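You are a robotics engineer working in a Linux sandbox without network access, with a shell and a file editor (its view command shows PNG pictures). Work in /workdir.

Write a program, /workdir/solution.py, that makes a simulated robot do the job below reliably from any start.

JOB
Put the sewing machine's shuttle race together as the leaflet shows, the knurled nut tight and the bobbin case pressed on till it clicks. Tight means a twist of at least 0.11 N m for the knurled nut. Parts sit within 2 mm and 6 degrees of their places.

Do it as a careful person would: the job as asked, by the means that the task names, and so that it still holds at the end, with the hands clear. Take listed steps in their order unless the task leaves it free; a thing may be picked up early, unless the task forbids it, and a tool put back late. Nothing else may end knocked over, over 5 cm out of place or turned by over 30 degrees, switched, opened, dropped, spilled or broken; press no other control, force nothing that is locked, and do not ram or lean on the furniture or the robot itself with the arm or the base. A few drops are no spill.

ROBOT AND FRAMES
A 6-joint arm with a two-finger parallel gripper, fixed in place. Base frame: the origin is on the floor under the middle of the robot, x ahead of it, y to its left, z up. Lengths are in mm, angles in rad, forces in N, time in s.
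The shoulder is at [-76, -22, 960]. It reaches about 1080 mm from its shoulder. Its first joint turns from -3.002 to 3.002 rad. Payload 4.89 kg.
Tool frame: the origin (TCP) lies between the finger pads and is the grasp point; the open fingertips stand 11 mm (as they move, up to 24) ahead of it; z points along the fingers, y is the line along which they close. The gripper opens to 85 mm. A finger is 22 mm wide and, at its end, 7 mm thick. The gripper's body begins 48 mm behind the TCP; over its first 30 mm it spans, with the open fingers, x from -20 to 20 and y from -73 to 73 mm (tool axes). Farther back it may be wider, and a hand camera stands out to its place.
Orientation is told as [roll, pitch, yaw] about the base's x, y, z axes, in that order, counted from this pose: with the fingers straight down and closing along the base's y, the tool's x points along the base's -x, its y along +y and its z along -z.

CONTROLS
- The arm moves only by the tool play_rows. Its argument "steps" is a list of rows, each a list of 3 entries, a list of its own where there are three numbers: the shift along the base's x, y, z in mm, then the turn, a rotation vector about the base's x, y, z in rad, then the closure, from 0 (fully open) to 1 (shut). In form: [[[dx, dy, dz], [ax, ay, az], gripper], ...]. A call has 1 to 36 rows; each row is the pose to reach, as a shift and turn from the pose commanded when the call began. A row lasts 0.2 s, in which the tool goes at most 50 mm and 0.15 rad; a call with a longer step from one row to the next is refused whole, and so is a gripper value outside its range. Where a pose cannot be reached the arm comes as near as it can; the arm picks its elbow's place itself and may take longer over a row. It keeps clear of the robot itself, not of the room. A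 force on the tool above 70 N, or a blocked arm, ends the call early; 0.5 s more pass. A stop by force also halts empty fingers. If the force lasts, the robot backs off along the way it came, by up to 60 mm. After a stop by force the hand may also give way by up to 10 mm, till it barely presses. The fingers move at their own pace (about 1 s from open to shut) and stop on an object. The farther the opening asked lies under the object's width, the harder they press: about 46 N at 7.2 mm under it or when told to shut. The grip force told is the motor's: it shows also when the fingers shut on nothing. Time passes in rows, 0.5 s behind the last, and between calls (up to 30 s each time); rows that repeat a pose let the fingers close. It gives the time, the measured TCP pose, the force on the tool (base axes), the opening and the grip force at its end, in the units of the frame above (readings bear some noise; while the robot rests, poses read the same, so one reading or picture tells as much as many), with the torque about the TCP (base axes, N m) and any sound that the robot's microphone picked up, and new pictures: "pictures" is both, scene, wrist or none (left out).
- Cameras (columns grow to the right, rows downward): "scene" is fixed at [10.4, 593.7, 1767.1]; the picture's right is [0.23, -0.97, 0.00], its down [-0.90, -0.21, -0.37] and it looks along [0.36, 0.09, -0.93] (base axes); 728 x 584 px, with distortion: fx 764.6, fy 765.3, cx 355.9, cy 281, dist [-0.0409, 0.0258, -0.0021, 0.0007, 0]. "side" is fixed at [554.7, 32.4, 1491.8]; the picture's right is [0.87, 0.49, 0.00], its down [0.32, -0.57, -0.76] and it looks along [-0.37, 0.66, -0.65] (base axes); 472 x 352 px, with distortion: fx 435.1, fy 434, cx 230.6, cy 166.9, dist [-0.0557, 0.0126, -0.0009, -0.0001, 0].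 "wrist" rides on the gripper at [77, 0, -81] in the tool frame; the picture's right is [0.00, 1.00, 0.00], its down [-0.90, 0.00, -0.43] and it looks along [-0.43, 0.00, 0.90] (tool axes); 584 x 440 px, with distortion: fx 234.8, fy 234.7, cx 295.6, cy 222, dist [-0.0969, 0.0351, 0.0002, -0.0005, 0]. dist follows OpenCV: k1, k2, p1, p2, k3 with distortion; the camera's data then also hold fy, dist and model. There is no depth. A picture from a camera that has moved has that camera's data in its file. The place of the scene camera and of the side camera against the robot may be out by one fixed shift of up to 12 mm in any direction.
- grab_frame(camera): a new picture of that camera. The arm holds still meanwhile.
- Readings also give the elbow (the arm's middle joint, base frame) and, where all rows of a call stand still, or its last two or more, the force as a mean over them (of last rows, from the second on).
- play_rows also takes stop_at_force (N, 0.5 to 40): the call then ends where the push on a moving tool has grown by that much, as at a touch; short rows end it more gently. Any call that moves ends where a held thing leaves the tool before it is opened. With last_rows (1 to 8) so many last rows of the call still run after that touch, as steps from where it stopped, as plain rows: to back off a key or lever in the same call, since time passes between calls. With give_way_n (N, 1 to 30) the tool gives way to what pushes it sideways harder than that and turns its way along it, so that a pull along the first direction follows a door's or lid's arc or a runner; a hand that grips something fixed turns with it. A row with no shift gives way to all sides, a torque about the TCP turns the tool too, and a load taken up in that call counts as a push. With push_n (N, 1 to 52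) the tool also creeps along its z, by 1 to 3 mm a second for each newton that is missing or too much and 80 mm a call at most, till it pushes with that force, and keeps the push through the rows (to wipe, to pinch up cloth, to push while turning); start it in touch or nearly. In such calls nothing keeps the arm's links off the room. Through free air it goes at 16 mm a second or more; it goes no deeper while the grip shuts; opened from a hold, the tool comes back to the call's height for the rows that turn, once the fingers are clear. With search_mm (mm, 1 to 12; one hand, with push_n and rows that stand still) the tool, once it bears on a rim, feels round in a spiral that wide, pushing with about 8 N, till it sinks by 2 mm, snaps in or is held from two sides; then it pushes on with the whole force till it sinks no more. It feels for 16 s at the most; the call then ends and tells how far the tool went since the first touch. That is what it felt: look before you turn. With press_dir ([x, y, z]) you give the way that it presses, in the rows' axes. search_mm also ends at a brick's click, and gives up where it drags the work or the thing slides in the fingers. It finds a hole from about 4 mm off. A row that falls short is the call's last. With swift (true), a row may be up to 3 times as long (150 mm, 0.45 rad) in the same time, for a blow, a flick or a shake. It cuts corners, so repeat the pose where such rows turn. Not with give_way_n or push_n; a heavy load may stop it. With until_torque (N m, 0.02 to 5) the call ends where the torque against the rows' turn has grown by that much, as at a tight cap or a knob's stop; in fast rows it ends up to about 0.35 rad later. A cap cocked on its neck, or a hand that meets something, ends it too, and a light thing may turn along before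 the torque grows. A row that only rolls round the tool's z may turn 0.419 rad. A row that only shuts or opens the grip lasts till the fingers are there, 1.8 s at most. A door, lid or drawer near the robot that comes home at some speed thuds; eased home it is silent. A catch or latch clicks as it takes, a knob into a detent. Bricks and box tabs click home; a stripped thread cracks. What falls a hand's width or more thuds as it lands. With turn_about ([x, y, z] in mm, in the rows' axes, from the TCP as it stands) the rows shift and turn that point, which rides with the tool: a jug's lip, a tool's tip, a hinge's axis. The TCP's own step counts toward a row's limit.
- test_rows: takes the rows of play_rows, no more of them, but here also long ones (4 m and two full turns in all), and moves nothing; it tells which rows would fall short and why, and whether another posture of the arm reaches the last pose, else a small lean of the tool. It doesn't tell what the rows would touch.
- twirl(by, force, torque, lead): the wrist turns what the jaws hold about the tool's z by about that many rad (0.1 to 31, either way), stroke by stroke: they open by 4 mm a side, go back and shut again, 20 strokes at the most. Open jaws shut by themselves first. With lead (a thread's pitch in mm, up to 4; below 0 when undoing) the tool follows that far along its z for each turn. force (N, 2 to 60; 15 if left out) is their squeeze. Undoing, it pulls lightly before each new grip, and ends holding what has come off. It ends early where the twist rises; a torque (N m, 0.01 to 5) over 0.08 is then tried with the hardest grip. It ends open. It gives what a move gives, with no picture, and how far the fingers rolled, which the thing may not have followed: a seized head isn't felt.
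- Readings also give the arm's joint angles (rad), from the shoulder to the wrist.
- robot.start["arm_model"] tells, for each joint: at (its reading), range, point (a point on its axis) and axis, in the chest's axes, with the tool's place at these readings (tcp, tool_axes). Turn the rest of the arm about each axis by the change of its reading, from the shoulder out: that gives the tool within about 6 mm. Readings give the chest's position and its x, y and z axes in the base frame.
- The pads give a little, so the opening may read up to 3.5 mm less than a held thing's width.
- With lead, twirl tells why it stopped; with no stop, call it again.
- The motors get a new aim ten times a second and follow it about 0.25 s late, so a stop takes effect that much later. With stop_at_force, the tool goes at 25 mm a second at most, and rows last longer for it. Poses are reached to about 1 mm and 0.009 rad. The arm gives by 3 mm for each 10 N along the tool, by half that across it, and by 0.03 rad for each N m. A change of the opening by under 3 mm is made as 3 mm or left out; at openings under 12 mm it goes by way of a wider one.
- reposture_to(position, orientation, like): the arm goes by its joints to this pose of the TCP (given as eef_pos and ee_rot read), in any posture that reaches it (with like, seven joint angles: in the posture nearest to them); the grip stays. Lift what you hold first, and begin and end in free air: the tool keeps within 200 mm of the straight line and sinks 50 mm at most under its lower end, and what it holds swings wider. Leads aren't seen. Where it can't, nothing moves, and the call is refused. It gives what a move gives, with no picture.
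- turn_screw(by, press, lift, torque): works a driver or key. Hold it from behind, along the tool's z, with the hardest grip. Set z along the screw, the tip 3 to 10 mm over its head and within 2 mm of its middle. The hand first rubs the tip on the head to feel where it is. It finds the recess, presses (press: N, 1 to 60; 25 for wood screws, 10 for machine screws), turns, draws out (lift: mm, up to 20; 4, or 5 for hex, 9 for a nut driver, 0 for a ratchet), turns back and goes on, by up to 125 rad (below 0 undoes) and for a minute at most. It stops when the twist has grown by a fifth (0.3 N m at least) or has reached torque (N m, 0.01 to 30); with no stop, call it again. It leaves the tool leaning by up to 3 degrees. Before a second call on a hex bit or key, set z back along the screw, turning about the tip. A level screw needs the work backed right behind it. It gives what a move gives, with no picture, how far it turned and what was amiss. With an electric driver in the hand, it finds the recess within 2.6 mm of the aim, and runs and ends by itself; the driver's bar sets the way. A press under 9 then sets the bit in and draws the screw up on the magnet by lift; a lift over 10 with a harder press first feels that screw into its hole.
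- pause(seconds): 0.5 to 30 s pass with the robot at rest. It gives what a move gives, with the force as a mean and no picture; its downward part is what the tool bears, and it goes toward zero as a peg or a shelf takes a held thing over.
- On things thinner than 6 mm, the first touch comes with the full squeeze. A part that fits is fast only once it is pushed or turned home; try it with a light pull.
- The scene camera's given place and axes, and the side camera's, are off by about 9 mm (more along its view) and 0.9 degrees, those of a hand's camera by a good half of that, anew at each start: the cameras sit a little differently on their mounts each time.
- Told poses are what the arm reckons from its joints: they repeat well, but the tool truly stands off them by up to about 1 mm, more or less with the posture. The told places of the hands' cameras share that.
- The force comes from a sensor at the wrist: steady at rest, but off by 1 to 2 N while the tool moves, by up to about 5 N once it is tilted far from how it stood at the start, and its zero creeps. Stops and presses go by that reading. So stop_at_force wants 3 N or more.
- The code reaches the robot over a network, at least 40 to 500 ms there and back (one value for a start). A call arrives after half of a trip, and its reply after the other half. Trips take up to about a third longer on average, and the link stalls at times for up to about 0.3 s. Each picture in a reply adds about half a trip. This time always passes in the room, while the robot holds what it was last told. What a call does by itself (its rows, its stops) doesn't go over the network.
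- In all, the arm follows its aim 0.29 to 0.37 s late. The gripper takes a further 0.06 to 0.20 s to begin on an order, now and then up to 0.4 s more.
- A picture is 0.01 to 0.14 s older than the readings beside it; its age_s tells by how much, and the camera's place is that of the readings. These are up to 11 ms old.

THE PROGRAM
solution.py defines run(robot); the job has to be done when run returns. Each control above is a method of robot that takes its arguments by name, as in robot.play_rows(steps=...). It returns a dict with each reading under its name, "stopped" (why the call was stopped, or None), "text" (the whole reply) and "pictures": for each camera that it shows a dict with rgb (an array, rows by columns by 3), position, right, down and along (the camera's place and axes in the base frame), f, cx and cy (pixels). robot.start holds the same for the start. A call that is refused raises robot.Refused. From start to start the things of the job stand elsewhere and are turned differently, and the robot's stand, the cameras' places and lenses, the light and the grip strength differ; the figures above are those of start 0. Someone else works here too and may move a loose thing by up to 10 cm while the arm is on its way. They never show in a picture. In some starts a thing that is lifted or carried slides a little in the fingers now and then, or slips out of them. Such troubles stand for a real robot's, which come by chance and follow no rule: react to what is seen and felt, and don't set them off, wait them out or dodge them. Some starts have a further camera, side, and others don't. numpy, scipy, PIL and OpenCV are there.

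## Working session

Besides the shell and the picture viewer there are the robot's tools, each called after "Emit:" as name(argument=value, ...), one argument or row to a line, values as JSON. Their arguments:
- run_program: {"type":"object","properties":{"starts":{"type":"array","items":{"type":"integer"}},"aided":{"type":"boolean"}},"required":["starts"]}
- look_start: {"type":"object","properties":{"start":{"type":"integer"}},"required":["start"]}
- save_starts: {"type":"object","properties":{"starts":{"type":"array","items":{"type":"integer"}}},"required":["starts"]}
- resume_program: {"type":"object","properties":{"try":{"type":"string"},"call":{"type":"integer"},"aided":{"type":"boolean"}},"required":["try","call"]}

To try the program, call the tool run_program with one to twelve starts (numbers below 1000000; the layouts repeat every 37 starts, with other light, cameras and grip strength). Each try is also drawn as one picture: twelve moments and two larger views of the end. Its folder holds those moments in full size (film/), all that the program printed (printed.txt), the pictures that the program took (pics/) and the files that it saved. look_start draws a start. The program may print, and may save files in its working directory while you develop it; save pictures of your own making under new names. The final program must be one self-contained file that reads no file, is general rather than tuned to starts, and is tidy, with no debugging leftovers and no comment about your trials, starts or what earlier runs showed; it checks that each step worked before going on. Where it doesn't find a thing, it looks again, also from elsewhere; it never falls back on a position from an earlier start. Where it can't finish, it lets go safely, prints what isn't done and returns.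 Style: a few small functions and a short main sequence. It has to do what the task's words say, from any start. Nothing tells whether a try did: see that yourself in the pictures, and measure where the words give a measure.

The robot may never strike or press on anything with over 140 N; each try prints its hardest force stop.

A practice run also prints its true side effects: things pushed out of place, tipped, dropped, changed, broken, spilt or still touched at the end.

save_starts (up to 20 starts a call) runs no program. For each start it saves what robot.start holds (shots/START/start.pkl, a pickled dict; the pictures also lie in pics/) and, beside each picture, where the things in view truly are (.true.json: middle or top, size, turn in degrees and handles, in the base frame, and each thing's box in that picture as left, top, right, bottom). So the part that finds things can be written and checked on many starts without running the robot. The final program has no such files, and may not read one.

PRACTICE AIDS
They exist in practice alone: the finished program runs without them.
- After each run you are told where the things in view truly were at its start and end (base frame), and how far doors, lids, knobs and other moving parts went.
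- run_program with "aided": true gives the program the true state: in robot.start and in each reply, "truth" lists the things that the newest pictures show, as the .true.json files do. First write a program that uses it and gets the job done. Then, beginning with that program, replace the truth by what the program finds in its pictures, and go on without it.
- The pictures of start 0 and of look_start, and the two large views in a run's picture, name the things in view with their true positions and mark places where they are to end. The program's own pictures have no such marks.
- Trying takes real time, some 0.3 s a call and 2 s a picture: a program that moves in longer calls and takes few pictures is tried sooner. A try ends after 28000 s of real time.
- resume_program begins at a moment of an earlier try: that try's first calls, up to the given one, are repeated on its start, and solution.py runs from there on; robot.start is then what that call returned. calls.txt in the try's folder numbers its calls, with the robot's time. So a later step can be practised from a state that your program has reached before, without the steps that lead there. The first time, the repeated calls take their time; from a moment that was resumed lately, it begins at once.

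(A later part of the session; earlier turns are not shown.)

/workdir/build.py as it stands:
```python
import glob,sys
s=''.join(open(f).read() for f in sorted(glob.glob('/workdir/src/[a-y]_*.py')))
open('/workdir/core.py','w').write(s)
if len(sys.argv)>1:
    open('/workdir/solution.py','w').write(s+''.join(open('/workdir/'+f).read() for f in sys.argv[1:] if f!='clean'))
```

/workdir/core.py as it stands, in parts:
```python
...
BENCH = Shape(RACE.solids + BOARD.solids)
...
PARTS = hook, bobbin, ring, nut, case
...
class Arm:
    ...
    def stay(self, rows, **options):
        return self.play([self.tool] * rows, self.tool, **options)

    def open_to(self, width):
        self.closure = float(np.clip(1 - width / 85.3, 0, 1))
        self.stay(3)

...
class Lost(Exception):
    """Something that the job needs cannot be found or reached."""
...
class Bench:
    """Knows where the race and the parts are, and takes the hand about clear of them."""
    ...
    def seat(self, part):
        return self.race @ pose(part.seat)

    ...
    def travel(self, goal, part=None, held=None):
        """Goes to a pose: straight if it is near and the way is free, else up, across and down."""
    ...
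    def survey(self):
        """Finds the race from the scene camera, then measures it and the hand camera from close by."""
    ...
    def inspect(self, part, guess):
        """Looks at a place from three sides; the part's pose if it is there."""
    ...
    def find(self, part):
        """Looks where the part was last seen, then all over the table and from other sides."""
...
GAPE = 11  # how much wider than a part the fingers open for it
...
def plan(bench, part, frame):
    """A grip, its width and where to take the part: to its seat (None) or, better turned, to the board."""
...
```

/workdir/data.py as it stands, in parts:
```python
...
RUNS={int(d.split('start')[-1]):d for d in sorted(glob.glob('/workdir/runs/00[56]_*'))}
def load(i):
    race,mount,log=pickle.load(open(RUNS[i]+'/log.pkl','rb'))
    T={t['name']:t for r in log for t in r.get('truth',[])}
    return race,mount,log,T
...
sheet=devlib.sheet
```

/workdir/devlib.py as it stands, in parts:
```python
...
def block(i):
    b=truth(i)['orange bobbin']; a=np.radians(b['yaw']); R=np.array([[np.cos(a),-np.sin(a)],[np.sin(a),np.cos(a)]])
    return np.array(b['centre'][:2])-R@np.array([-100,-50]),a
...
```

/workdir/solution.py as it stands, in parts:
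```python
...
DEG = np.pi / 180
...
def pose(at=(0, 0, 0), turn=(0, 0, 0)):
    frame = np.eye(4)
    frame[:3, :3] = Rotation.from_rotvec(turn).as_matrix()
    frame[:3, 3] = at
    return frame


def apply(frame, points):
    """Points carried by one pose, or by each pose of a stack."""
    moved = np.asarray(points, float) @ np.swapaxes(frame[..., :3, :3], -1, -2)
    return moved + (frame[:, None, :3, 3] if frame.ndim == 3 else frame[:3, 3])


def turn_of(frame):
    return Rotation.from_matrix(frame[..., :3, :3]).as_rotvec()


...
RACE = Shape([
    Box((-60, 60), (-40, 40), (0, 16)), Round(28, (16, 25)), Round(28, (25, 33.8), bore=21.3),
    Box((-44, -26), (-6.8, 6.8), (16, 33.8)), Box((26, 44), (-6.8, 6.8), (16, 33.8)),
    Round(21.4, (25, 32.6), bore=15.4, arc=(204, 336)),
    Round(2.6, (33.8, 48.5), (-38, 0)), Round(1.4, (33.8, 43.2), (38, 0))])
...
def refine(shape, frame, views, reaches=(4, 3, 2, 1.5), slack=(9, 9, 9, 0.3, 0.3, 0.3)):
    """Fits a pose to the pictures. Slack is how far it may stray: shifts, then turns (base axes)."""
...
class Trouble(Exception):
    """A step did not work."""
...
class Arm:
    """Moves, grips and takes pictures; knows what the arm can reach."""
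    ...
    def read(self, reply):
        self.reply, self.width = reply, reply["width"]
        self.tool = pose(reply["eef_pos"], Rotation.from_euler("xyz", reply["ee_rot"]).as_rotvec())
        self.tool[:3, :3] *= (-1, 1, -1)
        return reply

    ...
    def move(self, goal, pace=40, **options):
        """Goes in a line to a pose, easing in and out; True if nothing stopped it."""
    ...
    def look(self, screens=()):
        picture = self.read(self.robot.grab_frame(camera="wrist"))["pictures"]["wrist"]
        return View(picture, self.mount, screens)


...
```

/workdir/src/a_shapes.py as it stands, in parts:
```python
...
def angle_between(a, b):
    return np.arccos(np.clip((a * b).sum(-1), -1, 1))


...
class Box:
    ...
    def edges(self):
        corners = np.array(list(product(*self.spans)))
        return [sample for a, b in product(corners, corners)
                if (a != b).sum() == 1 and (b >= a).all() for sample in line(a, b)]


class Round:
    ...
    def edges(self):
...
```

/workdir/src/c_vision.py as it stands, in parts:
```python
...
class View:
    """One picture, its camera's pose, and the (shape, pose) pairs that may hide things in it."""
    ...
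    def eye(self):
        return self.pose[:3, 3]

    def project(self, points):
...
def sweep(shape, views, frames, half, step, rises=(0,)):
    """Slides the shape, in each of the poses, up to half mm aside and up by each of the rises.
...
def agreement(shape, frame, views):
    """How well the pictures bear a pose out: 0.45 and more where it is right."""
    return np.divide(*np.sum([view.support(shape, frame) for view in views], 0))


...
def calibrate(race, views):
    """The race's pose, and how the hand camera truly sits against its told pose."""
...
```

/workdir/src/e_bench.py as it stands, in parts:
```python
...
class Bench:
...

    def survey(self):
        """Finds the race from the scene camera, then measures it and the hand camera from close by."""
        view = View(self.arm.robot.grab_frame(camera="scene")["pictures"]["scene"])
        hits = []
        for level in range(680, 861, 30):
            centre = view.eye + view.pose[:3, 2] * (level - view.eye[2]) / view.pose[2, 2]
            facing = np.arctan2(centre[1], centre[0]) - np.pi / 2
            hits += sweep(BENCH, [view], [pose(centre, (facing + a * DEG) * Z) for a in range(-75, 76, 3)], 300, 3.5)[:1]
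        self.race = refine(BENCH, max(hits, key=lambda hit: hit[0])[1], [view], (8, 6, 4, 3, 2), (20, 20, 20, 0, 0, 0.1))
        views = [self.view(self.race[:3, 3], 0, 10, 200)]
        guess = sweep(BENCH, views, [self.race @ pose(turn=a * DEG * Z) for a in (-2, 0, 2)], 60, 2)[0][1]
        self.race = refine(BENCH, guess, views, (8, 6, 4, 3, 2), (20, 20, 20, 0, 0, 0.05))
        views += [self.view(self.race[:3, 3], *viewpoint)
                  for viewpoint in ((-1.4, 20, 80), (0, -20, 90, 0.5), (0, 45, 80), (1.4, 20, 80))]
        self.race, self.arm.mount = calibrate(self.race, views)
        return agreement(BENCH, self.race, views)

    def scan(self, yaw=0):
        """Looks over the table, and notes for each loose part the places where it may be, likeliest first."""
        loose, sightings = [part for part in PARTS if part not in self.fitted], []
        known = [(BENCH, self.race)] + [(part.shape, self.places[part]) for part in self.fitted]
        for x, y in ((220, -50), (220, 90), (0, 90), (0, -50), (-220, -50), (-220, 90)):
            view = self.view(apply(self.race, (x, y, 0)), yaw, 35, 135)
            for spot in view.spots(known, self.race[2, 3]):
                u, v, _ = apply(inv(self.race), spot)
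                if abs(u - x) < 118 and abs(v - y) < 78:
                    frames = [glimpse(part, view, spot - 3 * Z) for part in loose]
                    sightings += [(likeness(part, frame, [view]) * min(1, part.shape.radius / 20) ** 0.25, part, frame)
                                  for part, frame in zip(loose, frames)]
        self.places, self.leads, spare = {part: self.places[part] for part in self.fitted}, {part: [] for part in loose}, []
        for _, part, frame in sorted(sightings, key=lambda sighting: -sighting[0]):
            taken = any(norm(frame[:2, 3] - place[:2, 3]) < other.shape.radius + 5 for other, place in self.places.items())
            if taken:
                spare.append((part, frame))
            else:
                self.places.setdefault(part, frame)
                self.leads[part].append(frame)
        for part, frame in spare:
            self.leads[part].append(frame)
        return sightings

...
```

```bash
cd /workdir && cat t12.py data.py devlib.py collect.py summ.py; python3 summ.py
```

```text
from data import *
import core,time,sys
CAL=pickle.load(open('cal.pkl','rb')); F={**pickle.load(open('fits0.pkl','rb')),**pickle.load(open('fits1.pkl','rb'))}
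P=dict(hook=hook,bobbin=bobbin,ring=ring,nut=nut,case=case)
print({n:len(p.grips) for n,p in P.items()})
class R: pass
for i in list(RUNS)[int(sys.argv[1])::2]:
    r=R(); r.start=devlib.start(i); b=Bench(Arm(r)); b.race=CAL[i][0]; b.places={p:F[i,n] for n,p in P.items()}; t0=time.time(); s=f'{i:2d}'
    for n,p in P.items():
        f=b.places[p]; s+=f' | {n[0]}'
        if p in(nut,bobbin) and f[2,2]>.9: f=pose(f[:3,3])
        for k in range(4):
            try: g,w,goal,home=plan(b,p,f)
            except Lost: s+=' LOST'; break
            tilt=lambda T: angle_between(T[:3,2],-Z)/DEG; tip=apply(g,lead(w)*Z)
            s+=f' {tilt(f@g):.0f}>{tilt(goal@g):.0f}'+(f' z{tip[2]:.1f} y{np.arctan2(*(inv(b.race)@goal@g)[1::-1,0])/DEG:.0f}' if home else f'({angle_between(goal[:3,2],Z)/DEG:.0f})')
            if home: break
            f=goal
            if 1<angle_between(goal[:3,2],Z)/DEG<75: f=turned(f,f[:3,3],righting(f[:3,2],Z)); f[2,3]=b.race[2,3]
        b.places[p]=b.seat(p)
    print(s,round(time.time()-t0),flush=True)
import pickle,glob,numpy as np,cv2
from core import *
import devlib
NAMES={'hook':'shuttle hook','bobbin':'orange bobbin','ring':'race ring','nut':'knurled nut','case':'bobbin case'}
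RUNS={int(d.split('start')[-1]):d for d in sorted(glob.glob('/workdir/runs/00[56]_*'))}
def load(i):
    race,mount,log=pickle.load(open(RUNS[i]+'/log.pkl','rb'))
    T={t['name']:t for r in log for t in r.get('truth',[])}
    return race,mount,log,T
def views(log,mount,tag): return [View(r['pictures']['wrist'],mount) for r in log if r['tag']==NAMES.get(tag,tag)]
def cam(v):
    d=dict(v.lens); d['position']=v.pose[:3,3]; d['right'],d['down'],d['along']=v.pose[:3,:3].T; return d
def crop(v,c,half,n=300,shapes=()):
    cm=cam(v); im=devlib.virt(cm,c,half,n)[...,::-1]; im=im.astype(float); im=(255*np.clip(im/max(np.percentile(im,99.5),100),0,1)**0.8).astype(np.uint8).copy()
    o=v.eye; z=np.asarray(c)-o; d=norm(z); z/=d; x=np.cross(cm['down'],z); x/=norm(x); y=np.cross(z,x)
    for sh,fr in shapes:
        W=apply(fr,v.edges(sh,fr)[0])-o; u=-(W@x)/(W@z)*d*n/2/half+n/2-.5; w=-(W@y)/(W@z)*d*n/2/half+n/2-.5
        for a,b in zip(u,w): cv2.circle(im,(int(a*16),int(b*16)),14,(0,0,255),-1,cv2.LINE_AA,4)
    return im[::-1,::-1].copy()
sheet=devlib.sheet
import pickle, json, numpy as np, cv2
def project(cam,P):
    P=np.asarray(P,float)-np.asarray(cam['position'])
    x=P@np.asarray(cam['right']); y=P@np.asarray(cam['down']); z=P@np.asarray(cam['along'])
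    x=x/z;y=y/z; k1,k2,p1,p2,k3=cam['dist']; r2=x*x+y*y; d=1+k1*r2+k2*r2*r2+k3*r2**3
    return np.stack([cam['f']*(x*d+2*p1*x*y+p2*(r2+2*x*x))+cam['cx'], cam['fy']*(y*d+p1*(r2+2*y*y)+2*p2*x*y)+cam['cy']],-1)
def start(i): return pickle.load(open(f'/workdir/shots/{i}/start.pkl','rb'))
def truth(i):
    T={}
    for c in ('scene','wrist','side'):
        try:
            for t in json.load(open(f'/workdir/shots/{i}/pics/000_{c}.true.json'))['things']: T[t['name']]=t
        except FileNotFoundError: pass
    return T
def block(i):
    b=truth(i)['orange bobbin']; a=np.radians(b['yaw']); R=np.array([[np.cos(a),-np.sin(a)],[np.sin(a),np.cos(a)]])
    return np.array(b['centre'][:2])-R@np.array([-100,-50]),a
def ortho(cam,o,a,z,xr,yr,s):
    xs=np.arange(xr[0],xr[1],1/s); ys=np.arange(yr[1],yr[0],-1/s)
    X,Y=np.meshgrid(xs,ys); P=np.stack([o[0]+np.cos(a)*X-np.sin(a)*Y,o[1]+np.sin(a)*X+np.cos(a)*Y,np.full_like(X,z)],-1)
    uv=project(cam,P).astype(np.float32)
    return cv2.remap(cam['rgb'],uv[...,0],uv[...,1],cv2.INTER_CUBIC)
def virt(cam,c,half,n,up=(0,0,1)):
    c=np.asarray(c,float); o=np.asarray(cam['position']); z=c-o; z/=np.linalg.norm(z)
    x=np.cross(np.asarray(cam['down']),z); x/=np.linalg.norm(x); y=np.cross(z,x)
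    g=(np.arange(n)-n/2+.5)*2*half/n; X,Y=np.meshgrid(g,g)
    uv=project(cam,c-X[...,None]*x-Y[...,None]*y).astype(np.float32)
    return cv2.remap(cam['rgb'],uv[...,0],uv[...,1],cv2.INTER_LANCZOS4)
def sheet(ims,cols):
    ims=list(ims)
    while len(ims)%cols: ims.append(np.zeros_like(ims[0]))
    return np.vstack([np.hstack(ims[j:j+cols]) for j in range(0,len(ims),cols)])


def run(robot):
    import pickle
    arm=Arm(robot); log=[]
    def snap(tag):
        r=robot.grab_frame(camera='wrist'); r['tag']=tag; r['tool']=arm.tool; r['arm']=arm.reply['joint angles'],arm.roll(arm.tool),arm.width; log.append(r); return View(r['pictures']['wrist'],arm.mount)
    v=View(robot.start['pictures']['scene']); hits=[]
    for z in range(680,861,30):
        ax=v.pose[:3,2]; c=v.eye+ax*(z-v.eye[2])/ax[2]
        face=np.arctan2(c[1],c[0])-np.pi/2
        hits+=sweep(BENCH,v,[pose(c,(face+a*DEG)*Z) for a in range(-75,76,3)],300,3.5)[:1]
    race=refine(BENCH,max(hits,key=lambda h:h[0])[1],[v],(8,6,4,3,2),(20,20,20,.001,.001,.1))
    DOWN=pose(turn=np.pi*Y)
    def over(at,yaw,ahead,height,lean=0):
        return arm.drawn_in(pose([at[0],at[1],race[2,3]+height],(turn_of(race)[2]+np.pi/2+yaw)*Z)@pose(ahead*X,-lean*Y)@DOWN)
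    def scan(x):
        arm.move(over(apply(race,[x,-30,0]),0,77,170)); return snap('scan')
    arm.move(over(apply(race,[0,-30,0]),0,40,200)); v=snap('first')
    race=sweep(BENCH,v,[race@pose(turn=a*DEG*Z) for a in (-2,0,2)],60,2)[0][1]
    race=refine(BENCH,race,[v],(8,6,4,3,2),(20,20,20,.001,.001,.05))
    views=[]
    for yaw,ahead,h,lean in ((-1.4,20,80,0),(0,-20,90,.5),(0,45,80,0),(1.4,20,80,0)):
        arm.move(over(race[:3,3],yaw,ahead,h,lean)); views.append(snap('block'))
    race,arm.mount=calibrate(race,views)
    arm.move(over(race[:3,3],0,0,130))
    for x in (-200,0,200): scan(x)
    T={t['name']:t for r in log for t in r.get('truth',[])}
    for n in ('race ring','knurled nut','shuttle hook','bobbin case','orange bobbin'):
        c=np.array(T[n]['centre']); l=apply(inv(race),c); h=72 if norm(l[:2])<120 or l[1]>120 else 48
        yaws=[-1.4,0,1.4] if arm.roll(arm.tool)>0 else [1.4,0,-1.4]
        arm.move(arm.drawn_in(pose((race[2,3]+90-arm.tool[2,3])*Z)@arm.tool)); arm.move(over(c,yaws[0],22,90))
        for yaw in yaws:
            arm.move(over(c,yaw,22,h)); snap(n)
    arm.move(arm.drawn_in(pose(60*Z)@arm.tool))
    pickle.dump((race,arm.mount,log),open('log.pkl','wb'))
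import pickle, json, numpy as np, sys
for i in range(40):
    s=pickle.load(open(f'shots/{i}/start.pkl','rb'))
    T={}
    for c in s['pictures']:
        for t in json.load(open(f'shots/{i}/pics/000_{c}.true.json'))['things']: T[t['name']]=t
    b=T['orange bobbin']; a=np.radians(b['yaw']); R=np.array([[np.cos(a),-np.sin(a)],[np.sin(a),np.cos(a)]])
    o=np.array(b['centre'][:2])-R@np.array([-100,-50]) 
    out=f"{i:2d} {len(s['pictures'])} blk{np.round(o).astype(int)} {b['yaw']:.0f} sh{np.round(s['arm_model']['point'][0]).astype(int)[:1]} cz{s['chest position'][2]:.0f}"
    for n in ['shuttle hook','race ring','knurled nut','bobbin case']:
        t=T.get(n)
        if t is None: out+=' | none'; continue
        l=R.T@(np.array(t['centre'][:2])-o)
        out+=f" | {n.split()[1][:4]} {l[0]:4.0f},{l[1]:4.0f},{t['centre'][2]:.0f} y{(t['yaw']-b['yaw']+180)%360-180:4.0f} t{t['tilt']:3d}"
    print(out, [k for k in T if k not in ('shuttle hook','race ring','knurled nut','bobbin case','orange bobbin','shuttle race block','shuttle race work board')])
 0 3 blk[414 654] -45 sh[60] cz960 | hook -113,  56,783 y 171 t 26 | ring  114,  65,778 y -99 t 10 | nut   -2, -71,775 y-150 t  0 | case -171,-101,776 y-102 t  0 []
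 1 3 blk[905 120] -90 sh[60] cz960 | hook  -65, -98,777 y -88 t  0 | ring  225, -64,770 y 167 t  7 | nut  128, -92,775 y 120 t  0 | case -193,  62,776 y-138 t  0 []
 2 3 blk[590 619] -45 sh[60] cz960 | hook  199, -72,777 y  68 t  0 | ring  207,  48,771 y -92 t 15 | nut   83, -85,775 y  46 t  0 | case -238, -61,767 y -80 t180 []
 3 3 blk[484 725] -45 sh[60] cz960 | hook   98, -98,777 y -12 t  0 | ring  -30, -86,773 y  -3 t  0 | nut  228, -34,766 y -84 t  0 | case -253, -68,767 y-166 t  0 []
 4 3 blk[520 619] -45 sh[60] cz960 | hook -198, -85,777 y 108 t  0 | ring  150, -86,773 y-149 t  0 | nut  268,  55,766 y-178 t  0 | case -238,  64,767 y  34 t180 []
 5 3 blk[449 548] -45 sh[60] cz960 | hook   53,-100,777 y -62 t  0 | ring  165, -58,773 y-136 t  0 | nut  196, 135,766 y  80 t  0 | case   19,  76,776 y -86 t  0 []
 6 3 blk[555 654] -45 sh[60] cz960 | hook  165, 113,768 y 123 t  0 | ring -183,  -7,773 y  39 t  0 | nut  176, -61,775 y -89 t  0 | case   55,  99,767 y-153 t  0 []
 7 3 blk[413 655] -45 sh[60] cz960 | hook   37, 117,768 y  -8 t  0 | ring  203,  11,773 y-149 t 12 | nut  -36,  67,775 y 160 t  0 | case -224, -43,767 y 163 t  0 []
 8 3 blk[484 654] -45 sh[60] cz960 | hook -251, -37,768 y  45 t  0 | ring  226,  88,769 y -94 t 10 | nut  163, 123,766 y  31 t  0 | case  -99,  87,776 y 100 t  0 []
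 9 3 blk[520 619] -45 sh[60] cz960 | hook -224,  14,768 y  31 t  0 | ring   -6,  88,773 y   6 t  0 | nut -157,  31,775 y  40 t  0 | case   24, -75,776 y 178 t  0 []
10 3 blk[449 619] -45 sh[60] cz960 | hook  -96,  83,777 y-150 t  0 | ring  227,  -4,769 y 137 t  8 | nut  -43, 107,767 y-178 t 90 | case -192,  55,776 y  37 t  0 []
11 3 blk[905  20] -90 sh[60] cz960 | hook -156,  61,777 y -20 t  0 | ring  221, -18,769 y  82 t 11 | nut  160, -26,775 y-131 t  0 | case -209, -31,767 y-123 t  0 []
12 3 blk[414 654] -45 sh[60] cz960 | hook -241, -60,768 y  61 t  0 | ring  142,  83,773 y-153 t  0 | nut  -47, 112,767 y  -7 t 90 | case  125, -94,776 y -78 t  0 []
13 3 blk[378 619] -45 sh[60] cz960 | hook -236,  30,768 y 172 t  0 | ring  150,   7,778 y -40 t  9 | nut   43,-104,775 y 171 t  0 | case -114,  19,779 y -97 t 26 []
14 3 blk[905  70] -90 sh[60] cz960 | hook -249,  -7,768 y  92 t  0 | ring  213,  40,771 y-144 t 10 | nut   11, -69,775 y  69 t  0 | case -183, -98,776 y -18 t  0 []
15 3 blk[905 120] -90 sh[60] cz960 | hook  141,  32,782 y -67 t 17 | ring   -6,  95,772 y   0 t 17 | nut  213, -35,767 y  91 t 90 | case  123, -61,776 y 166 t  0 []
16 3 blk[449 548] -45 sh[60] cz960 | hook  -99,  86,777 y  15 t  0 | ring  181, 104,771 y  61 t  9 | nut  248,  -6,766 y 124 t  0 | case -167, -18,776 y  88 t  0 ['left table drawer']
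17 3 blk[484 654] -45 sh[60] cz960 | hook  -40, -79,777 y -53 t  0 | ring   79, 102,770 y   4 t 14 | nut  166, -97,775 y-138 t  0 | case -154,  45,777 y  66 t 90 []
18 3 blk[519 690] -45 sh[60] cz960 | hook -196,  84,777 y -23 t  0 | ring  148,  92,773 y -19 t 20 | nut  153, -71,775 y  34 t  0 | case   18, -92,776 y -25 t  0 []
19 3 blk[905 170] -90 sh[60] cz960 | hook  114,  64,783 y  19 t 20 | ring  146, -45,773 y-140 t  0 | nut -117,-100,775 y  79 t  0 | case  -55, -78,776 y  47 t  0 []
20 3 blk[484 654] -45 sh[60] cz960 | hook -166,   2,777 y  43 t  0 | ring  170,  -1,777 y-160 t  9 | nut  248,  57,766 y -96 t  0 | case -183, -83,776 y-163 t  0 []
21 3 blk[555 654] -45 sh[60] cz960 | hook -109,  77,777 y -68 t  0 | ring  129,  -9,777 y 131 t  9 | nut  263,  41,766 y  87 t  0 | case -232,  29,767 y 127 t  0 []
22 3 blk[413 655] -45 sh[60] cz960 | hook   97,  47,782 y 109 t 17 | ring  227, -33,769 y-120 t 10 | nut -191,  63,775 y  -8 t  0 | case   92, 111,767 y   1 t  0 []
23 3 blk[414 725] -45 sh[60] cz960 | hook -168, 103,773 y-163 t 21 | ring  164,  51,778 y 128 t 10 | nut  161,-103,775 y 155 t  0 | case -226, -51,767 y -98 t  0 []
24 3 blk[414 584] -45 sh[60] cz960 | hook -239, -51,768 y 127 t  0 | ring  198, -37,773 y 138 t  0 | nut   18,  88,775 y -13 t  0 | case -152, 135,767 y -91 t180 []
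25 3 blk[520 619] -45 sh[60] cz960 | hook -232,  -5,768 y 129 t  0 | ring  157,  28,778 y -60 t 11 | nut  -70, -95,775 y 173 t  0 | case -168, -95,776 y 116 t  0 []
26 3 blk[449 690] -45 sh[60] cz960 | hook  -89, -98,777 y 103 t  0 | ring  152,  63,778 y -90 t 10 | nut  -88,  21,775 y -86 t  0 | case -218,  57,767 y   7 t  0 []
27 3 blk[378 619] -45 sh[60] cz960 | hook  191, -28,777 y 151 t  0 | ring    8, 106,770 y 177 t 12 | nut  171, -86,775 y  74 t  0 | case -101, 103,767 y-103 t  0 []
28 3 blk[449 619] -45 sh[60] cz960 | hook  -52,  80,777 y-103 t  0 | ring  228, -66,769 y  54 t  9 | nut  164, 148,766 y -60 t  0 | case -188,  43,776 y-101 t  0 []
29 3 blk[520 619] -45 sh[60] cz960 | hook -222, -63,773 y  40 t 13 | ring  222,  -8,769 y -90 t 11 | nut  -81,-103,775 y 163 t  0 | case  137, -90,776 y  -2 t  0 []
30 3 blk[343 654] -45 sh[60] cz960 | hook -213, -53,774 y 129 t 19 | ring  205, -39,772 y 162 t 10 | nut  162, 156,766 y  81 t  0 | case -195,  20,776 y-110 t  0 []
31 3 blk[378 619] -45 sh[60] cz960 | hook -237, -53,768 y  77 t  0 | ring  203, -87,772 y  22 t 11 | nut  116,-107,775 y 167 t  0 | case -235,  74,768 y 100 t 90 []
32 3 blk[520 548] -45 sh[60] cz960 | hook -121,-102,777 y  13 t  0 | ring -150,  45,779 y  -4 t  7 | nut -280, -51,766 y  85 t  0 | case   53, -97,776 y 177 t  0 []
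33 3 blk[905  70] -90 sh[60] cz960 | hook -222, -49,768 y -56 t  0 | ring  132, -30,773 y  -9 t  0 | nut  250, -71,766 y  26 t  0 | case -212,  51,767 y-157 t  0 []
34 3 blk[414 584] -45 sh[60] cz960 | hook -239,  10,768 y-126 t  0 | ring  225,  44,769 y  54 t  9 | nut  195, -87,775 y 123 t  0 | case  -51, 135,767 y  95 t180 []
35 3 blk[414 654] -45 sh[60] cz960 | hook  130, -86,777 y 131 t  0 | ring  206,  64,772 y 139 t 12 | nut  -19,-109,775 y 120 t  0 | case -197, -71,776 y  15 t  0 []
36 3 blk[520 619] -45 sh[60] cz960 | hook  123,  56,783 y-174 t 18 | ring  198, -51,773 y 171 t  0 | nut -184,  21,775 y -96 t  0 | case   85, -87,776 y -27 t  0 []
37 3 blk[414 654] -45 sh[60] cz960 | hook -113,  56,783 y 171 t 26 | ring  114,  65,778 y -99 t 10 | nut   -2, -71,775 y-150 t  0 | case -171,-101,776 y-102 t  0 []
38 3 blk[905 120] -90 sh[60] cz960 | hook  -65, -98,777 y -88 t  0 | ring  225, -64,770 y 167 t  7 | nut  128, -92,775 y 120 t  0 | case -193,  62,776 y-138 t  0 []
39 3 blk[590 619] -45 sh[60] cz960 | hook  199, -72,777 y  68 t  0 | ring  207,  48,771 y -92 t 15 | nut   83, -85,775 y  46 t  0 | case -238, -61,767 y -80 t180 []
```

View /workdir/start0/pics/000_scene.png

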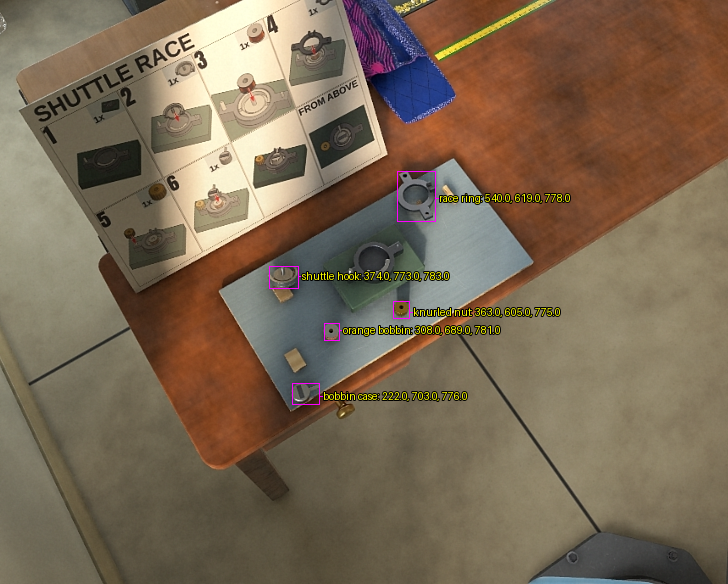

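```bash
cd /workdir && cat > src/g_steps.py <<'EOF'


# ---------------------------------------------------------------- handling a part

def pick(bench, part, frame, grip, width):
    """Takes the part where it lies, and gives its pose in the tool's frame."""
    arm = bench.arm
    arm.open_to(width + GAPE)
    bench.travel(frame @ grip @ pose(-18 * Z))
    view = arm.look([(RACE, bench.race)])
    seen = refine(part.shape, frame, [view], (3, 2, 1.5), (1, 1, 0.3, 0.01, 0.01, 0.02))
    trace("before pick", part, seen, agreement(part.shape, seen, [view]), inv(frame) @ seen)
    if agreement(part.shape, seen, [view]) < 0.3:
        raise Trouble(f"the {part.name} is no longer where it was")
    if not arm.move(seen @ grip, 8, stop_at_force=6):
        raise Trouble(f"the fingers met something on the way to the {part.name}")
    arm.open_to(0)
    if abs(arm.width - width) > 4:
        raise Trouble(f"the fingers missed the {part.name}")
    held = inv(arm.tool) @ seen
    arm.move(pose(12 * Z) @ arm.tool, 8)
    return held


def in_hand(bench, part, held, view):
    """The held part's pose in the tool's frame, as a picture shows it."""
    tool = bench.arm.tool
    frame = refine(part.shape, tool @ held, [view], (4, 3, 2, 1.5), (2, 2, 0.4, 0.02, 0.05, 0.1), tool)
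    trace("in hand", part, frame, agreement(part.shape, frame, [view]), inv(tool) @ frame @ inv(held))
    if agreement(part.shape, frame, [view]) < 0.25:
        raise Trouble(f"the {part.name} has slipped")
    return inv(tool) @ frame


def aim(bench, part, held, goal):
    """Holds the part over its seat, looks at both, and gives the tool's pose that seats it."""
    arm = bench.arm
    bench.travel(pose((part.entry + 6) * Z) @ goal @ inv(held), part, held)
    view = arm.look()
    held = in_hand(bench, part, held, view)
    view.screens += [(part.shape, arm.tool @ held)] + [(other.shape, bench.places[other]) for other in bench.fitted]
    race = refine(RACE, bench.race, [view], (3, 2, 1.5), (1, 1, 0.2, 0, 0, 0.005))
    trace("race", inv(bench.race) @ race, agreement(RACE, race, [view]))
    return race @ inv(bench.race) @ goal @ inv(held)


def lower(arm, seated):
    """Lowers the held part till it bears on something; gives how far it stands over its seat."""
    arm.move(pose(-3 * Z) @ seated, 8, stop_at_force=5)
    return arm.tool[2, 3] - seated[2, 3]


def insert(bench, part, held, goal):
    arm = bench.arm
    seated = aim(bench, part, held, goal)
    arm.move(pose((part.entry + 2) * Z) @ seated, 8)
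    arm.look()
    left = lower(arm, seated)
    trace("left", left)
    arm.look()
    if part is nut:
        for _ in range(3):
            arm.read(arm.robot.twirl(by=31, torque=0.15, lead=1))
            arm.look()
            if arm.reply["stopped"]:
                break
    elif left > 1.5 or part is case:
        arm.stay(5, push_n=30 if part is case else 10, search_mm=3)
        trace("left", arm.tool[2, 3] - seated[2, 3])
        arm.look()


def let_go(bench, width):
    arm = bench.arm
    arm.open_to(width + 7)
    arm.move(arm.tool @ pose(-25 * Z), 15)


def fit(bench, part):
    for _ in range(1):
        frame = bench.find(part)
        grip, width, goal, home = plan(bench, part, frame)
        held = pick(bench, part, frame, grip, width)
        held = in_hand(bench, part, held, bench.arm.look())
        insert(bench, part, held, goal)
        let_go(bench, width)
        bench.places[part] = bench.inspect(part, goal)
        trace("seated", part, bench.places[part])
        if bench.places[part] is None:
            bench.places[part] = goal
        bench.fitted.append(part)


def run(robot):
    bench = Bench(Arm(robot))
    trace("survey", bench.survey(), bench)
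    for part in PARTS:
        fit(bench, part)
EOF
cat > dev.py <<'EOF'


import time as _time, pickle as _pickle, traceback as _tb
_LOG = open('log.txt', 'w'); _S = dict(bench=None, truth={}, n=0, pic=0, clock=0)
_NM = {'bobbin': 'orange bobbin'}
def _f(a):
    b = _S['bench']
    if isinstance(a, Part): return a.name
    if isinstance(a, Bench): _S['bench'] = a; return 'race ' + str(np.round(a.race[:3, 3], 1)) + f' {turn_of(a.race)[2]/DEG:.2f} mount ' + _f(a.arm.mount)
    if isinstance(a, np.ndarray) and a.shape == (4, 4):
        if norm(a[:3, 3]) > 500 and b is not None:
            a = inv(b.race) @ a
            return '@(%.1f %.1f %.1f | yaw %.1f tilt %.1f)' % (*a[:3, 3], np.arctan2(a[1, 0], a[0, 0]) / DEG, angle_between(a[:3, 2], Z) / DEG)
        return '(%.2f %.2f %.2f | %.1f %.1f %.1f)' % (*a[:3, 3], *turn_of(a) / DEG)
    if isinstance(a, float): return '%.2f' % a
    if isinstance(a, np.ndarray): return str(np.round(a, 2))
    return str(a)
def trace(*a):
    s = ' '.join(_f(x) for x in a); b = _S['bench']
    for x in a:
        if isinstance(x, Part) and b is not None and _NM.get(x.name, x.name) in _S['truth']:
            t = _S['truth'][_NM.get(x.name, x.name)]
            s += '  TRUE mid(%.1f %.1f %.1f) yaw %.0f tilt %d' % (*apply(inv(b.race), t['centre']), (t['yaw'] - turn_of(b.race)[2] / DEG + 180) % 360 - 180, t['tilt'])
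    print(f"[{_S['n']} p{_S['pic']} t{_S['clock']:.0f}]", s, file=_LOG, flush=True)
class _Robot:
    def __init__(s, r): s.r = r; s.start = r.start; s.Refused = r.Refused; s.pics = []
    def __getattr__(s, name):
        def call(**k):
            r = getattr(s.r, name)(**k); _S['n'] += 1; _S['clock'] = r.get('clock', _S['clock'])
            if r.get('pictures'):
                _S['pic'] += 1; _S['truth'] = {t['name']: t for t in r.get('truth', [])}
                b = _S['bench']
                s.pics.append(dict(n=_S['n'], pictures=r['pictures'], truth=r.get('truth'), tool=b and b.arm.tool, width=b and b.arm.width))
            opts = {a: v for a, v in k.items() if a != 'steps'}
            if name != 'grab_frame' and (opts or r['stopped'] or 'sound' in r['text'] or 'hear' in r['text']):
                b = _S['bench']; keys = ('clock', 'eef_pos', 'ee_rot', 'wrist_force', 'moment', 'width', 'grip_force', 'joint angles', 'elbow', 'chest', 'truth')
                txt = ' / '.join(l for l in r['text'].split('\n') if not l.startswith(keys))
                at = np.round(apply(inv(b.race), r['eef_pos']), 1) if b else ''
                print(f"   <{_S['n']}> {name} {opts} -> {at} F{r['wrist_force']} M{r['moment']} w{r['width']} g{r['grip_force']} stopped={r['stopped']} :: {txt[:400]}", file=_LOG, flush=True)
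            return r
        return call
_run = run
def run(robot):
    r = _Robot(robot); t0 = _time.process_time()
    try: _run(r)
    except Exception: _tb.print_exc(file=_LOG); print('EXC', _tb.format_exc()[-300:])
    b = _S['bench']
    _pickle.dump((b and b.race, b and b.arm.mount, r.pics), open('pics.pkl', 'wb'))
    print('calls', _S['n'], 'pics', _S['pic'], 'clock', _S['clock'], 'cpu', round(_time.process_time() - t0))
EOF
python3 build.py dev.py && python3 -c "import ast;ast.parse(open('solution.py').read())"
```

```text
(no output)
```

Emit:
run_program(
  starts=[3],
  aided=true,
)

```text
start 3: the program ran to its end; ended at 402 s after 128 calls; force stops 0; side effects: none; picture: runs/007_start3/film.png
truly, at the start (base frame, mm): shuttle hook middle [484.0, 586.0, 777.0], turned -57.0 degrees; orange bobbin middle [378.0, 760.0, 781.0], turned -45.0 degrees; race ring middle [402.0, 685.0, 773.0], turned -48.0 degrees; knurled nut middle [621.0, 539.0, 766.0], turned -129.0 degrees; bobbin case middle [257.0, 855.0, 767.0], turned 149.0 degrees
truly, at the end (base frame, mm): shuttle hook middle [483.0, 585.0, 777.0], turned -57.0 degrees; orange bobbin middle [378.0, 760.0, 781.0], turned -45.0 degrees; race ring middle [402.0, 685.0, 773.0], turned -48.0 degrees; knurled nut middle [621.0, 539.0, 766.0], turned -129.0 degrees; bobbin case middle [257.0, 855.0, 767.0], turned 149.0 degrees; shuttle race work board middle [477.0, 718.0, 768.0], turned -45.0 degrees; shuttle race block middle [484.0, 725.0, 792.0], turned -45.0 degrees; left table drawer middle [397.0, 821.0, 666.0], slid to 0.0 (shut 0.0, open 240.0); shuttle race leaflet middle [594.0, 962.0, 891.0], turned -45.0 degrees
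truly, parts that move: left table drawer slides from 0 (shut) to 240 (open) mm: 0 at the start, 0 to 0 on the way, 0 at the end; table leaf turns from 0 (shut) to 119 (open) degrees: -0 at the start, -0 to -0 on the way, -0 at the end; needle bar slides from -3 (shut) to 29 (open) mm: 29 at the start, 29 to 29 on the way, 29 at the end; presser foot slides from 0 (shut) to 10 (open) mm: 1 at the start, 1 to 1 on the way, 1 at the end; stitch length lever turns from 30 (shut) to -28 (open) degrees: 22 at the start, 22 to 22 on the way, 22 at the end; thread take-up lever slides from -35 (shut) to 12 (open) mm: -35 at the start, -35 to -35 on the way, -35 at the end; thread tension dial turns from -120 (shut) to 120 (open) degrees: 0 at the start, 0 to 0 on the way, 0 at the end; presser foot lever turns from 0 (shut) to 80 (open) degrees: -0 at the start, -0 to -0 on the way, -0 at the end
EXC un
    fit(bench, part)
    ~~~^^^^^^^^^^^^^
  File "solution.py", line 881, in fit
    held = pick(bench, part, frame, grip, width)
  File "solution.py", line 812, in pick
    raise Trouble(f"the {part.name} is no longer where it was")
<run_path>.Trouble: the shuttle hook is no longer where it was

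calls 128 pics 55 clock 400.9 cpu 147
```

```bash
cd /workdir; cat runs/007_start3/log.txt; ls runs/007_start3/pics | head -8; head -30 runs/007_start3/calls.txt | cut -c1-200
```

```text
[12 p6 t29] survey 0.16 race [484.9 722.  760.1] -50.15 mount (2.05 -0.69 12.13 | 0.7 -2.1 4.1)
[32 p15 t105] inspect shuttle hook @(103.6 -92.8 -5.1 | yaw -8.2 tilt 7.5) 0.36  TRUE mid(103.9 -87.8 16.9) yaw -7 tilt 0
[40 p18 t124] inspect shuttle hook @(-155.4 -67.6 -10.3 | yaw 82.1 tilt 6.0) 0.19  TRUE mid(103.9 -87.8 16.9) yaw -7 tilt 0
[47 p21 t142] inspect shuttle hook @(-4.5 1.1 22.0 | yaw -0.6 tilt 0.0) 0.27  TRUE mid(103.9 -87.8 16.9) yaw -7 tilt 0
[67 p30 t214] inspect shuttle hook @(103.7 -92.6 -4.8 | yaw -8.2 tilt 8.9) 0.37  TRUE mid(103.9 -87.8 16.9) yaw -7 tilt 0
[74 p33 t233] inspect shuttle hook @(85.7 176.5 9.4 | yaw 60.9 tilt 146.3) 0.16  TRUE mid(103.9 -87.8 16.9) yaw -7 tilt 0
[82 p36 t254] inspect shuttle hook @(-155.3 -66.4 -9.2 | yaw 89.3 tilt 14.3) 0.20  TRUE mid(103.9 -87.8 16.9) yaw -7 tilt 0
[90 p39 t273] inspect shuttle hook @(-128.3 28.7 -6.4 | yaw 17.4 tilt 0.0) 0.14  TRUE mid(103.9 -87.8 16.9) yaw -7 tilt 0
[98 p42 t294] inspect shuttle hook @(173.3 71.3 12.0 | yaw 80.7 tilt 152.8) 0.12  TRUE mid(103.9 -87.8 16.9) yaw -7 tilt 0
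[105 p45 t312] inspect shuttle hook @(-4.3 0.4 21.4 | yaw -6.5 tilt 0.0) 0.29  TRUE mid(103.9 -87.8 16.9) yaw -7 tilt 0
[125 p54 t389] inspect shuttle hook @(103.0 -89.7 -8.7 | yaw -9.3 tilt 0.0) 0.38  TRUE mid(103.9 -87.8 16.9) yaw -7 tilt 0
[128 p55 t401] before pick shuttle hook @(102.1 -90.0 -8.8 | yaw -9.2 tilt 0.1) 0.18 (-0.88 -0.45 -0.11 | -0.1 -0.0 0.1)  TRUE mid(104.0 -89.2 16.9) yaw -7 tilt 0
Traceback (most recent call last):
  File "solution.py", line 945, in run
    try: _run(r)
         ~~~~^^^
  File "solution.py", line 896, in run
    fit(bench, part)
    ~~~^^^^^^^^^^^^^
  File "solution.py", line 881, in fit
    held = pick(bench, part, frame, grip, width)
  File "solution.py", line 812, in pick
    raise Trouble(f"the {part.name} is no longer where it was")
<run_path>.Trouble: the shuttle hook is no longer where it was
000_scene.json
000_scene.png
000_side.json
000_side.png
000_wrist.json
000_wrist.png
001_scene.json
001_scene.png
1 0.3 s grab_frame
2 6.5 s play_rows
3 6.8 s grab_frame
4 11.8 s play_rows
5 12.1 s grab_frame
6 17.6 s play_rows
7 20.1 s play_rows
8 20.4 s grab_frame
9 24.3 s play_rows
10 24.6 s grab_frame
11 29.3 s play_rows
12 29.6 s grab_frame
13 36.2 s play_rows
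14 36.5 s grab_frame
15 42.2 s play_rows
16 42.6 s grab_frame
17 48.9 s play_rows
18 49.2 s grab_frame
19 58.7 s play_rows
20 59.0 s grab_frame
21 69.2 s play_rows
22 69.5 s grab_frame
23 79.4 s play_rows
24 79.8 s grab_frame
25 91.8 s play_rows
26 93.3 s play_rows
27 94.5 s play_rows
28 94.8 s grab_frame
29 99.5 s play_rows
30 99.9 s grab_frame
```

```bash
cd /workdir && cat > t13.py <<'EOF'
from data import *
import sys
race,mount,pics=pickle.load(open(sys.argv[1]+'/pics.pkl','rb'))
i=int(sys.argv[1].split('start')[-1]); o,a=devlib.block(i%37); print(o,np.degrees(a))
view=View(pics[0]['pictures']['scene']); hits=[]
for level in range(680, 861, 30):
    centre = view.eye + view.pose[:3, 2] * (level - view.eye[2]) / view.pose[2, 2]
    facing = np.arctan2(centre[1], centre[0]) - np.pi / 2
    hits += sweep(BENCH, [view], [pose(centre, (facing + a * DEG) * Z) for a in range(-75, 76, 3)], 300, 3.5)[:1]
for s,h in hits: print(round(s,2),h[:3,3].round(1),turn_of(h)[2]/DEG)
r=refine(BENCH, max(hits, key=lambda hit: hit[0])[1], [view], (8, 6, 4, 3, 2), (20, 20, 20, 0, 0, 0.1)); print(r[:3,3],turn_of(r)[2]/DEG,agreement(BENCH,r,[view]))
ims=[]
def draw(v,sh,fr):
    im=v.lens['rgb'][...,::-1].copy()
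    for p in v.project(apply(fr,v.edges(sh,fr)[0])): cv2.circle(im,(int(p[0]*16),int(p[1]*16)),8,(0,0,255),-1,cv2.LINE_AA,4)
    return cv2.resize(im,(584,440)) 
ims.append(draw(view,BENCH,r))
views=[View(p['pictures']['wrist']) for p in pics[1:6]]
g=sweep(BENCH, views[:1], [r @ pose(turn=a * DEG * Z) for a in (-2, 0, 2)], 60, 2)[0][1]; print(g[:3,3],turn_of(g)[2]/DEG)
r=refine(BENCH, g, views[:1], (8, 6, 4, 3, 2), (20, 20, 20, 0, 0, 0.05)); print(r[:3,3],turn_of(r)[2]/DEG,agreement(BENCH,r,views[:1]))
ims+=[draw(v,BENCH,r) for v in views]
cv2.imwrite('v/a.png',sheet(ims,3))
EOF
OMP_NUM_THREADS=1 python3 t13.py runs/007_start3
```

```text
[484.06601718 724.64466094] -45.0
7.13 [508.  754.1 680. ] -43.26409328041636
7.84 [502.4 745.2 710. ] -43.151835456779445
9.89 [486.2 736.2 740. ] -46.03745421342074
12.91 [484.1 727.3 770. ] -45.92088966470292
14.23 [478.4 718.3 800. ] -45.80207968911846
12.44 [472.8 712.9 830. ] -45.680959825847076
10.65 [460.1 707.4 860. ] -45.557463165632676
[480.55024085 723.9790555  788.75898192] -45.11313605371881 0.6576947681949527
[474.55024085 723.9790555  788.75898192] -45.11313605371881
[477.74207366 724.67808541 779.19158851] -45.100061689082565 0.2260453533829594
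```

View /workdir/v/a.png

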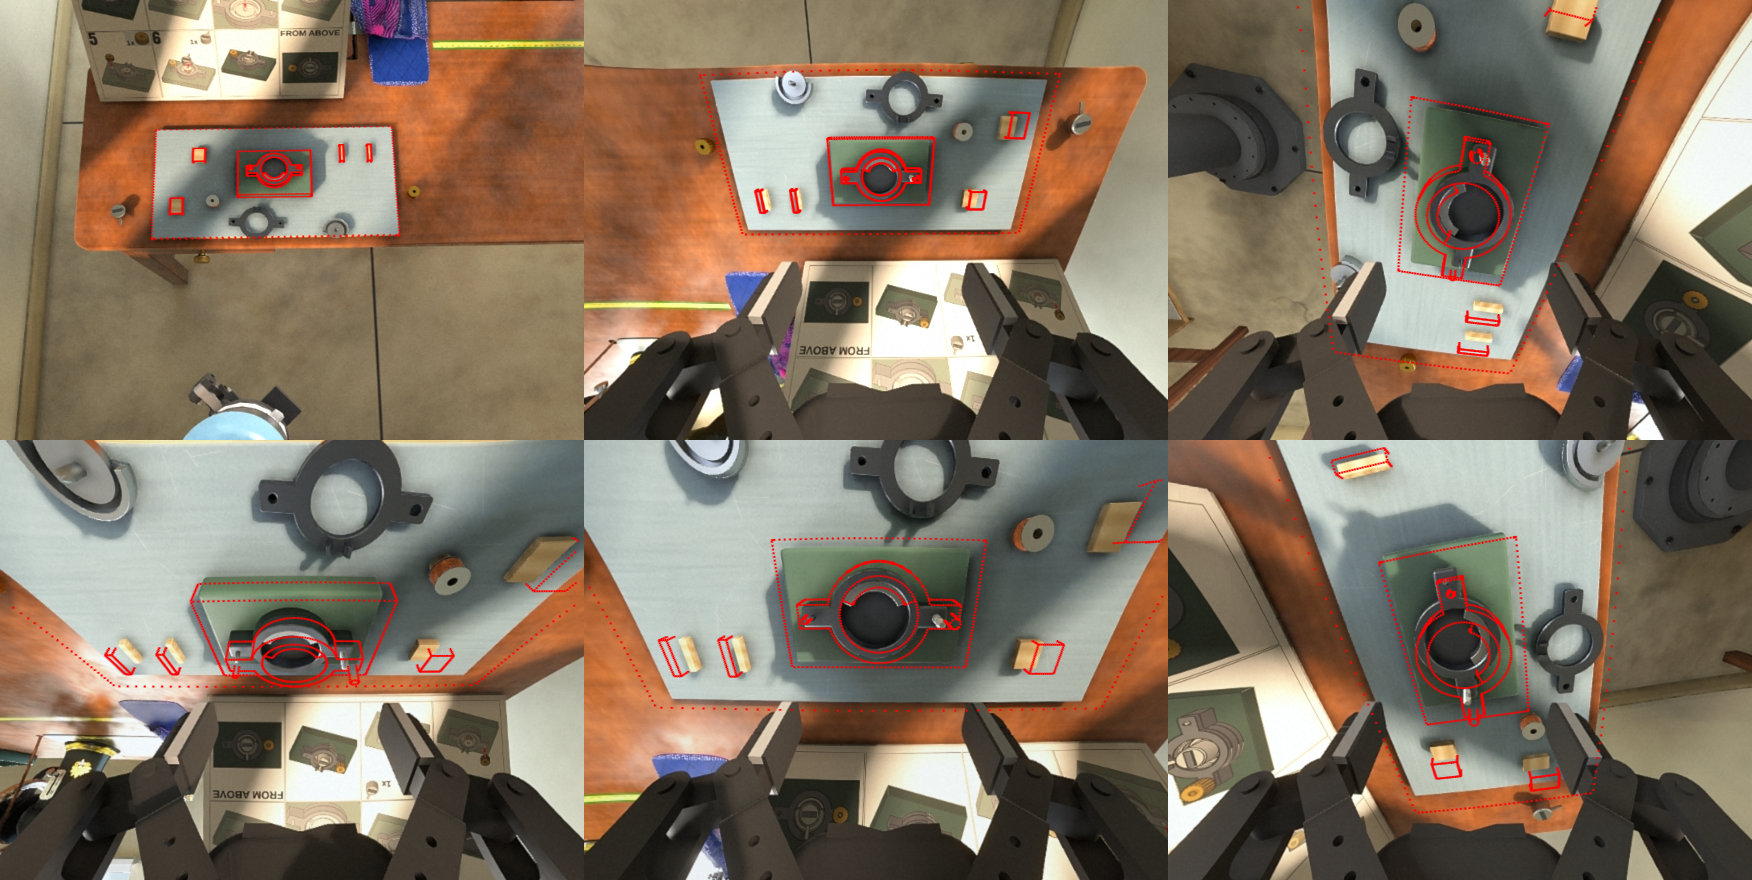

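```bash
cd /workdir && python3 - <<'EOF'
s=open('src/e_bench.py').read()
old=s[s.index("    def survey(self):"):s.index("    def scan(self")]
new='''    def spot_race(self):
        """A rough pose of the race from the scene camera."""
        view, hits = View(self.arm.robot.grab_frame(camera="scene")["pictures"]["scene"]), []
        for level in range(680, 861, 30):
            centre = view.eye + view.pose[:3, 2] * (level - view.eye[2]) / view.pose[2, 2]
            facing = np.arctan2(centre[1], centre[0]) - np.pi / 2
            hits += sweep(BENCH, [view], [pose(centre, (facing + a * DEG) * Z) for a in range(-75, 76, 3)], 300, 3.5)[:1]
        return refine(BENCH, max(hits, key=lambda hit: hit[0])[1], [view], (8, 6, 4, 3, 2), (20, 20, 20, 0, 0, 0.1))

    def survey(self):
        """Measures the race and the hand camera's mount from close by."""
        for yaw in (0, 0.6, -0.6):
            self.race, self.arm.mount = self.spot_race(), np.eye(4)
            views = [self.view(self.race[:3, 3], yaw, 10, 200)]
            guesses = [self.race @ pose(rise * Z, a * DEG * Z) for rise in range(-48, 49, 6) for a in (-2, 0, 2)]
            fits = [refine(BENCH, guess, views, (8, 6, 4, 3, 2), (20, 20, 20, 0.01, 0.01, 0.05))
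                    for _, guess in sweep(BENCH, views, guesses, 70, 2)[:3]]
            best = max(fits, key=lambda frame: agreement(BENCH, frame, views))
            self.race = pose(best[:3, 3], turn_of(best)[2] * Z)
            trace("rough", agreement(BENCH, best, views), self)
            if agreement(BENCH, best, views) > 0.4:
                views += [self.view(self.race[:3, 3], *viewpoint)
                          for viewpoint in ((-1.4, 20, 80), (0, -20, 90, 0.5), (0, 45, 80), (1.4, 20, 80))]
                self.race, self.arm.mount = calibrate(self.race, views)
                trace("survey", agreement(BENCH, self.race, views), self)
                if agreement(BENCH, self.race, views) > 0.4:
                    return
        raise Lost("the race is nowhere to be seen")

'''
open('src/e_bench.py','w').write(s.replace(old,new))
s=open('src/g_steps.py').read()
open('src/g_steps.py','w').write(s.replace('trace("survey", bench.survey(), bench)','bench.survey()'))
EOF
python3 build.py dev.py; cat > t14.py <<'EOF'
from data import *
import time
race,mount,pics=pickle.load(open('runs/007_start3/pics.pkl','rb'))
sets=[(3,[View(pics[1]['pictures']['wrist'])])]+[(i,views(load(i)[2],np.eye(4),'first')) for i in RUNS]
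rng=np.random.default_rng(0)
for i,vs in sets:
    o,a=devlib.block(i); t0=time.time()
    r=pose(np.array([*o,767])+rng.uniform(-1,1,3)*(25,25,35),(a+rng.uniform(-2,2)*DEG)*Z)
    guesses = [r @ pose(rise * Z, a * DEG * Z) for rise in range(-48, 49, 6) for a in (-2, 0, 2)]
    fits = [refine(BENCH, guess, vs, (8, 6, 4, 3, 2), (20, 20, 20, 0.01, 0.01, 0.05)) for _, guess in sweep(BENCH, vs, guesses, 70, 2)[:3]]
    print(i,[((f[:3,3]-[*o,767]).round(1).tolist(),round(float(agreement(BENCH,f,vs)),2)) for f in fits],round(time.time()-t0,1))
EOF
OMP_NUM_THREADS=1 python3 t14.py
```

```text
3 [([-2.0, 0.8, -5.9], 0.6), ([-2.0, 0.8, -5.9], 0.6), ([-2.0, 0.8, -5.9], 0.6)] 0.9
0 [([-6.0, -5.6, 3.1], 0.47), ([-6.0, -5.6, 3.1], 0.47), ([-6.0, -5.6, 3.1], 0.47)] 1.2
1 [([0.3, 1.0, -5.8], 0.57), ([0.3, 1.0, -5.8], 0.57), ([0.3, 1.0, -5.8], 0.57)] 0.9
10 [([-5.6, -1.1, 3.5], 0.57), ([-5.7, -1.1, 3.5], 0.57), ([-5.7, -1.1, 3.5], 0.57)] 1.0
13 [([6.1, 9.0, -11.9], 0.54), ([6.1, 9.0, -11.8], 0.54), ([6.1, 9.0, -11.8], 0.54)] 1.0
15 [([0.8, 4.6, -3.0], 0.67), ([0.8, 4.6, -3.0], 0.67), ([0.8, 4.6, -3.0], 0.67)] 0.9
17 [([6.6, 5.6, -3.9], 0.55), ([6.6, 5.6, -3.9], 0.55), ([6.6, 5.6, -3.9], 0.55)] 0.8
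18 [([1.8, 2.5, -5.1], 0.56), ([1.8, 2.5, -5.1], 0.56), ([1.7, 2.5, -5.0], 0.56)] 0.9
2 [([7.7, 0.8, -10.8], 0.58), ([7.7, 0.7, -10.8], 0.58), ([7.7, 0.7, -10.8], 0.58)] 1.2
23 [([-0.7, 10.2, -10.0], 0.58), ([-0.7, 10.2, -10.0], 0.58), ([-0.7, 10.2, -10.0], 0.58)] 1.1
24 [([-1.1, 0.2, 1.7], 0.62), ([-1.1, 0.2, 1.7], 0.62), ([-1.1, 0.2, 1.7], 0.62)] 1.1
30 [([4.0, -2.5, -1.9], 0.63), ([4.0, -2.5, -1.9], 0.63), ([4.0, -2.5, -1.9], 0.63)] 1.0
31 [([2.3, 3.9, -7.0], 0.63), ([2.3, 3.9, -7.0], 0.63), ([2.3, 3.9, -7.0], 0.63)] 1.0
34 [([6.0, 2.8, -10.0], 0.58), ([6.0, 2.8, -10.0], 0.58), ([6.0, 2.8, -10.0], 0.58)] 0.9
```

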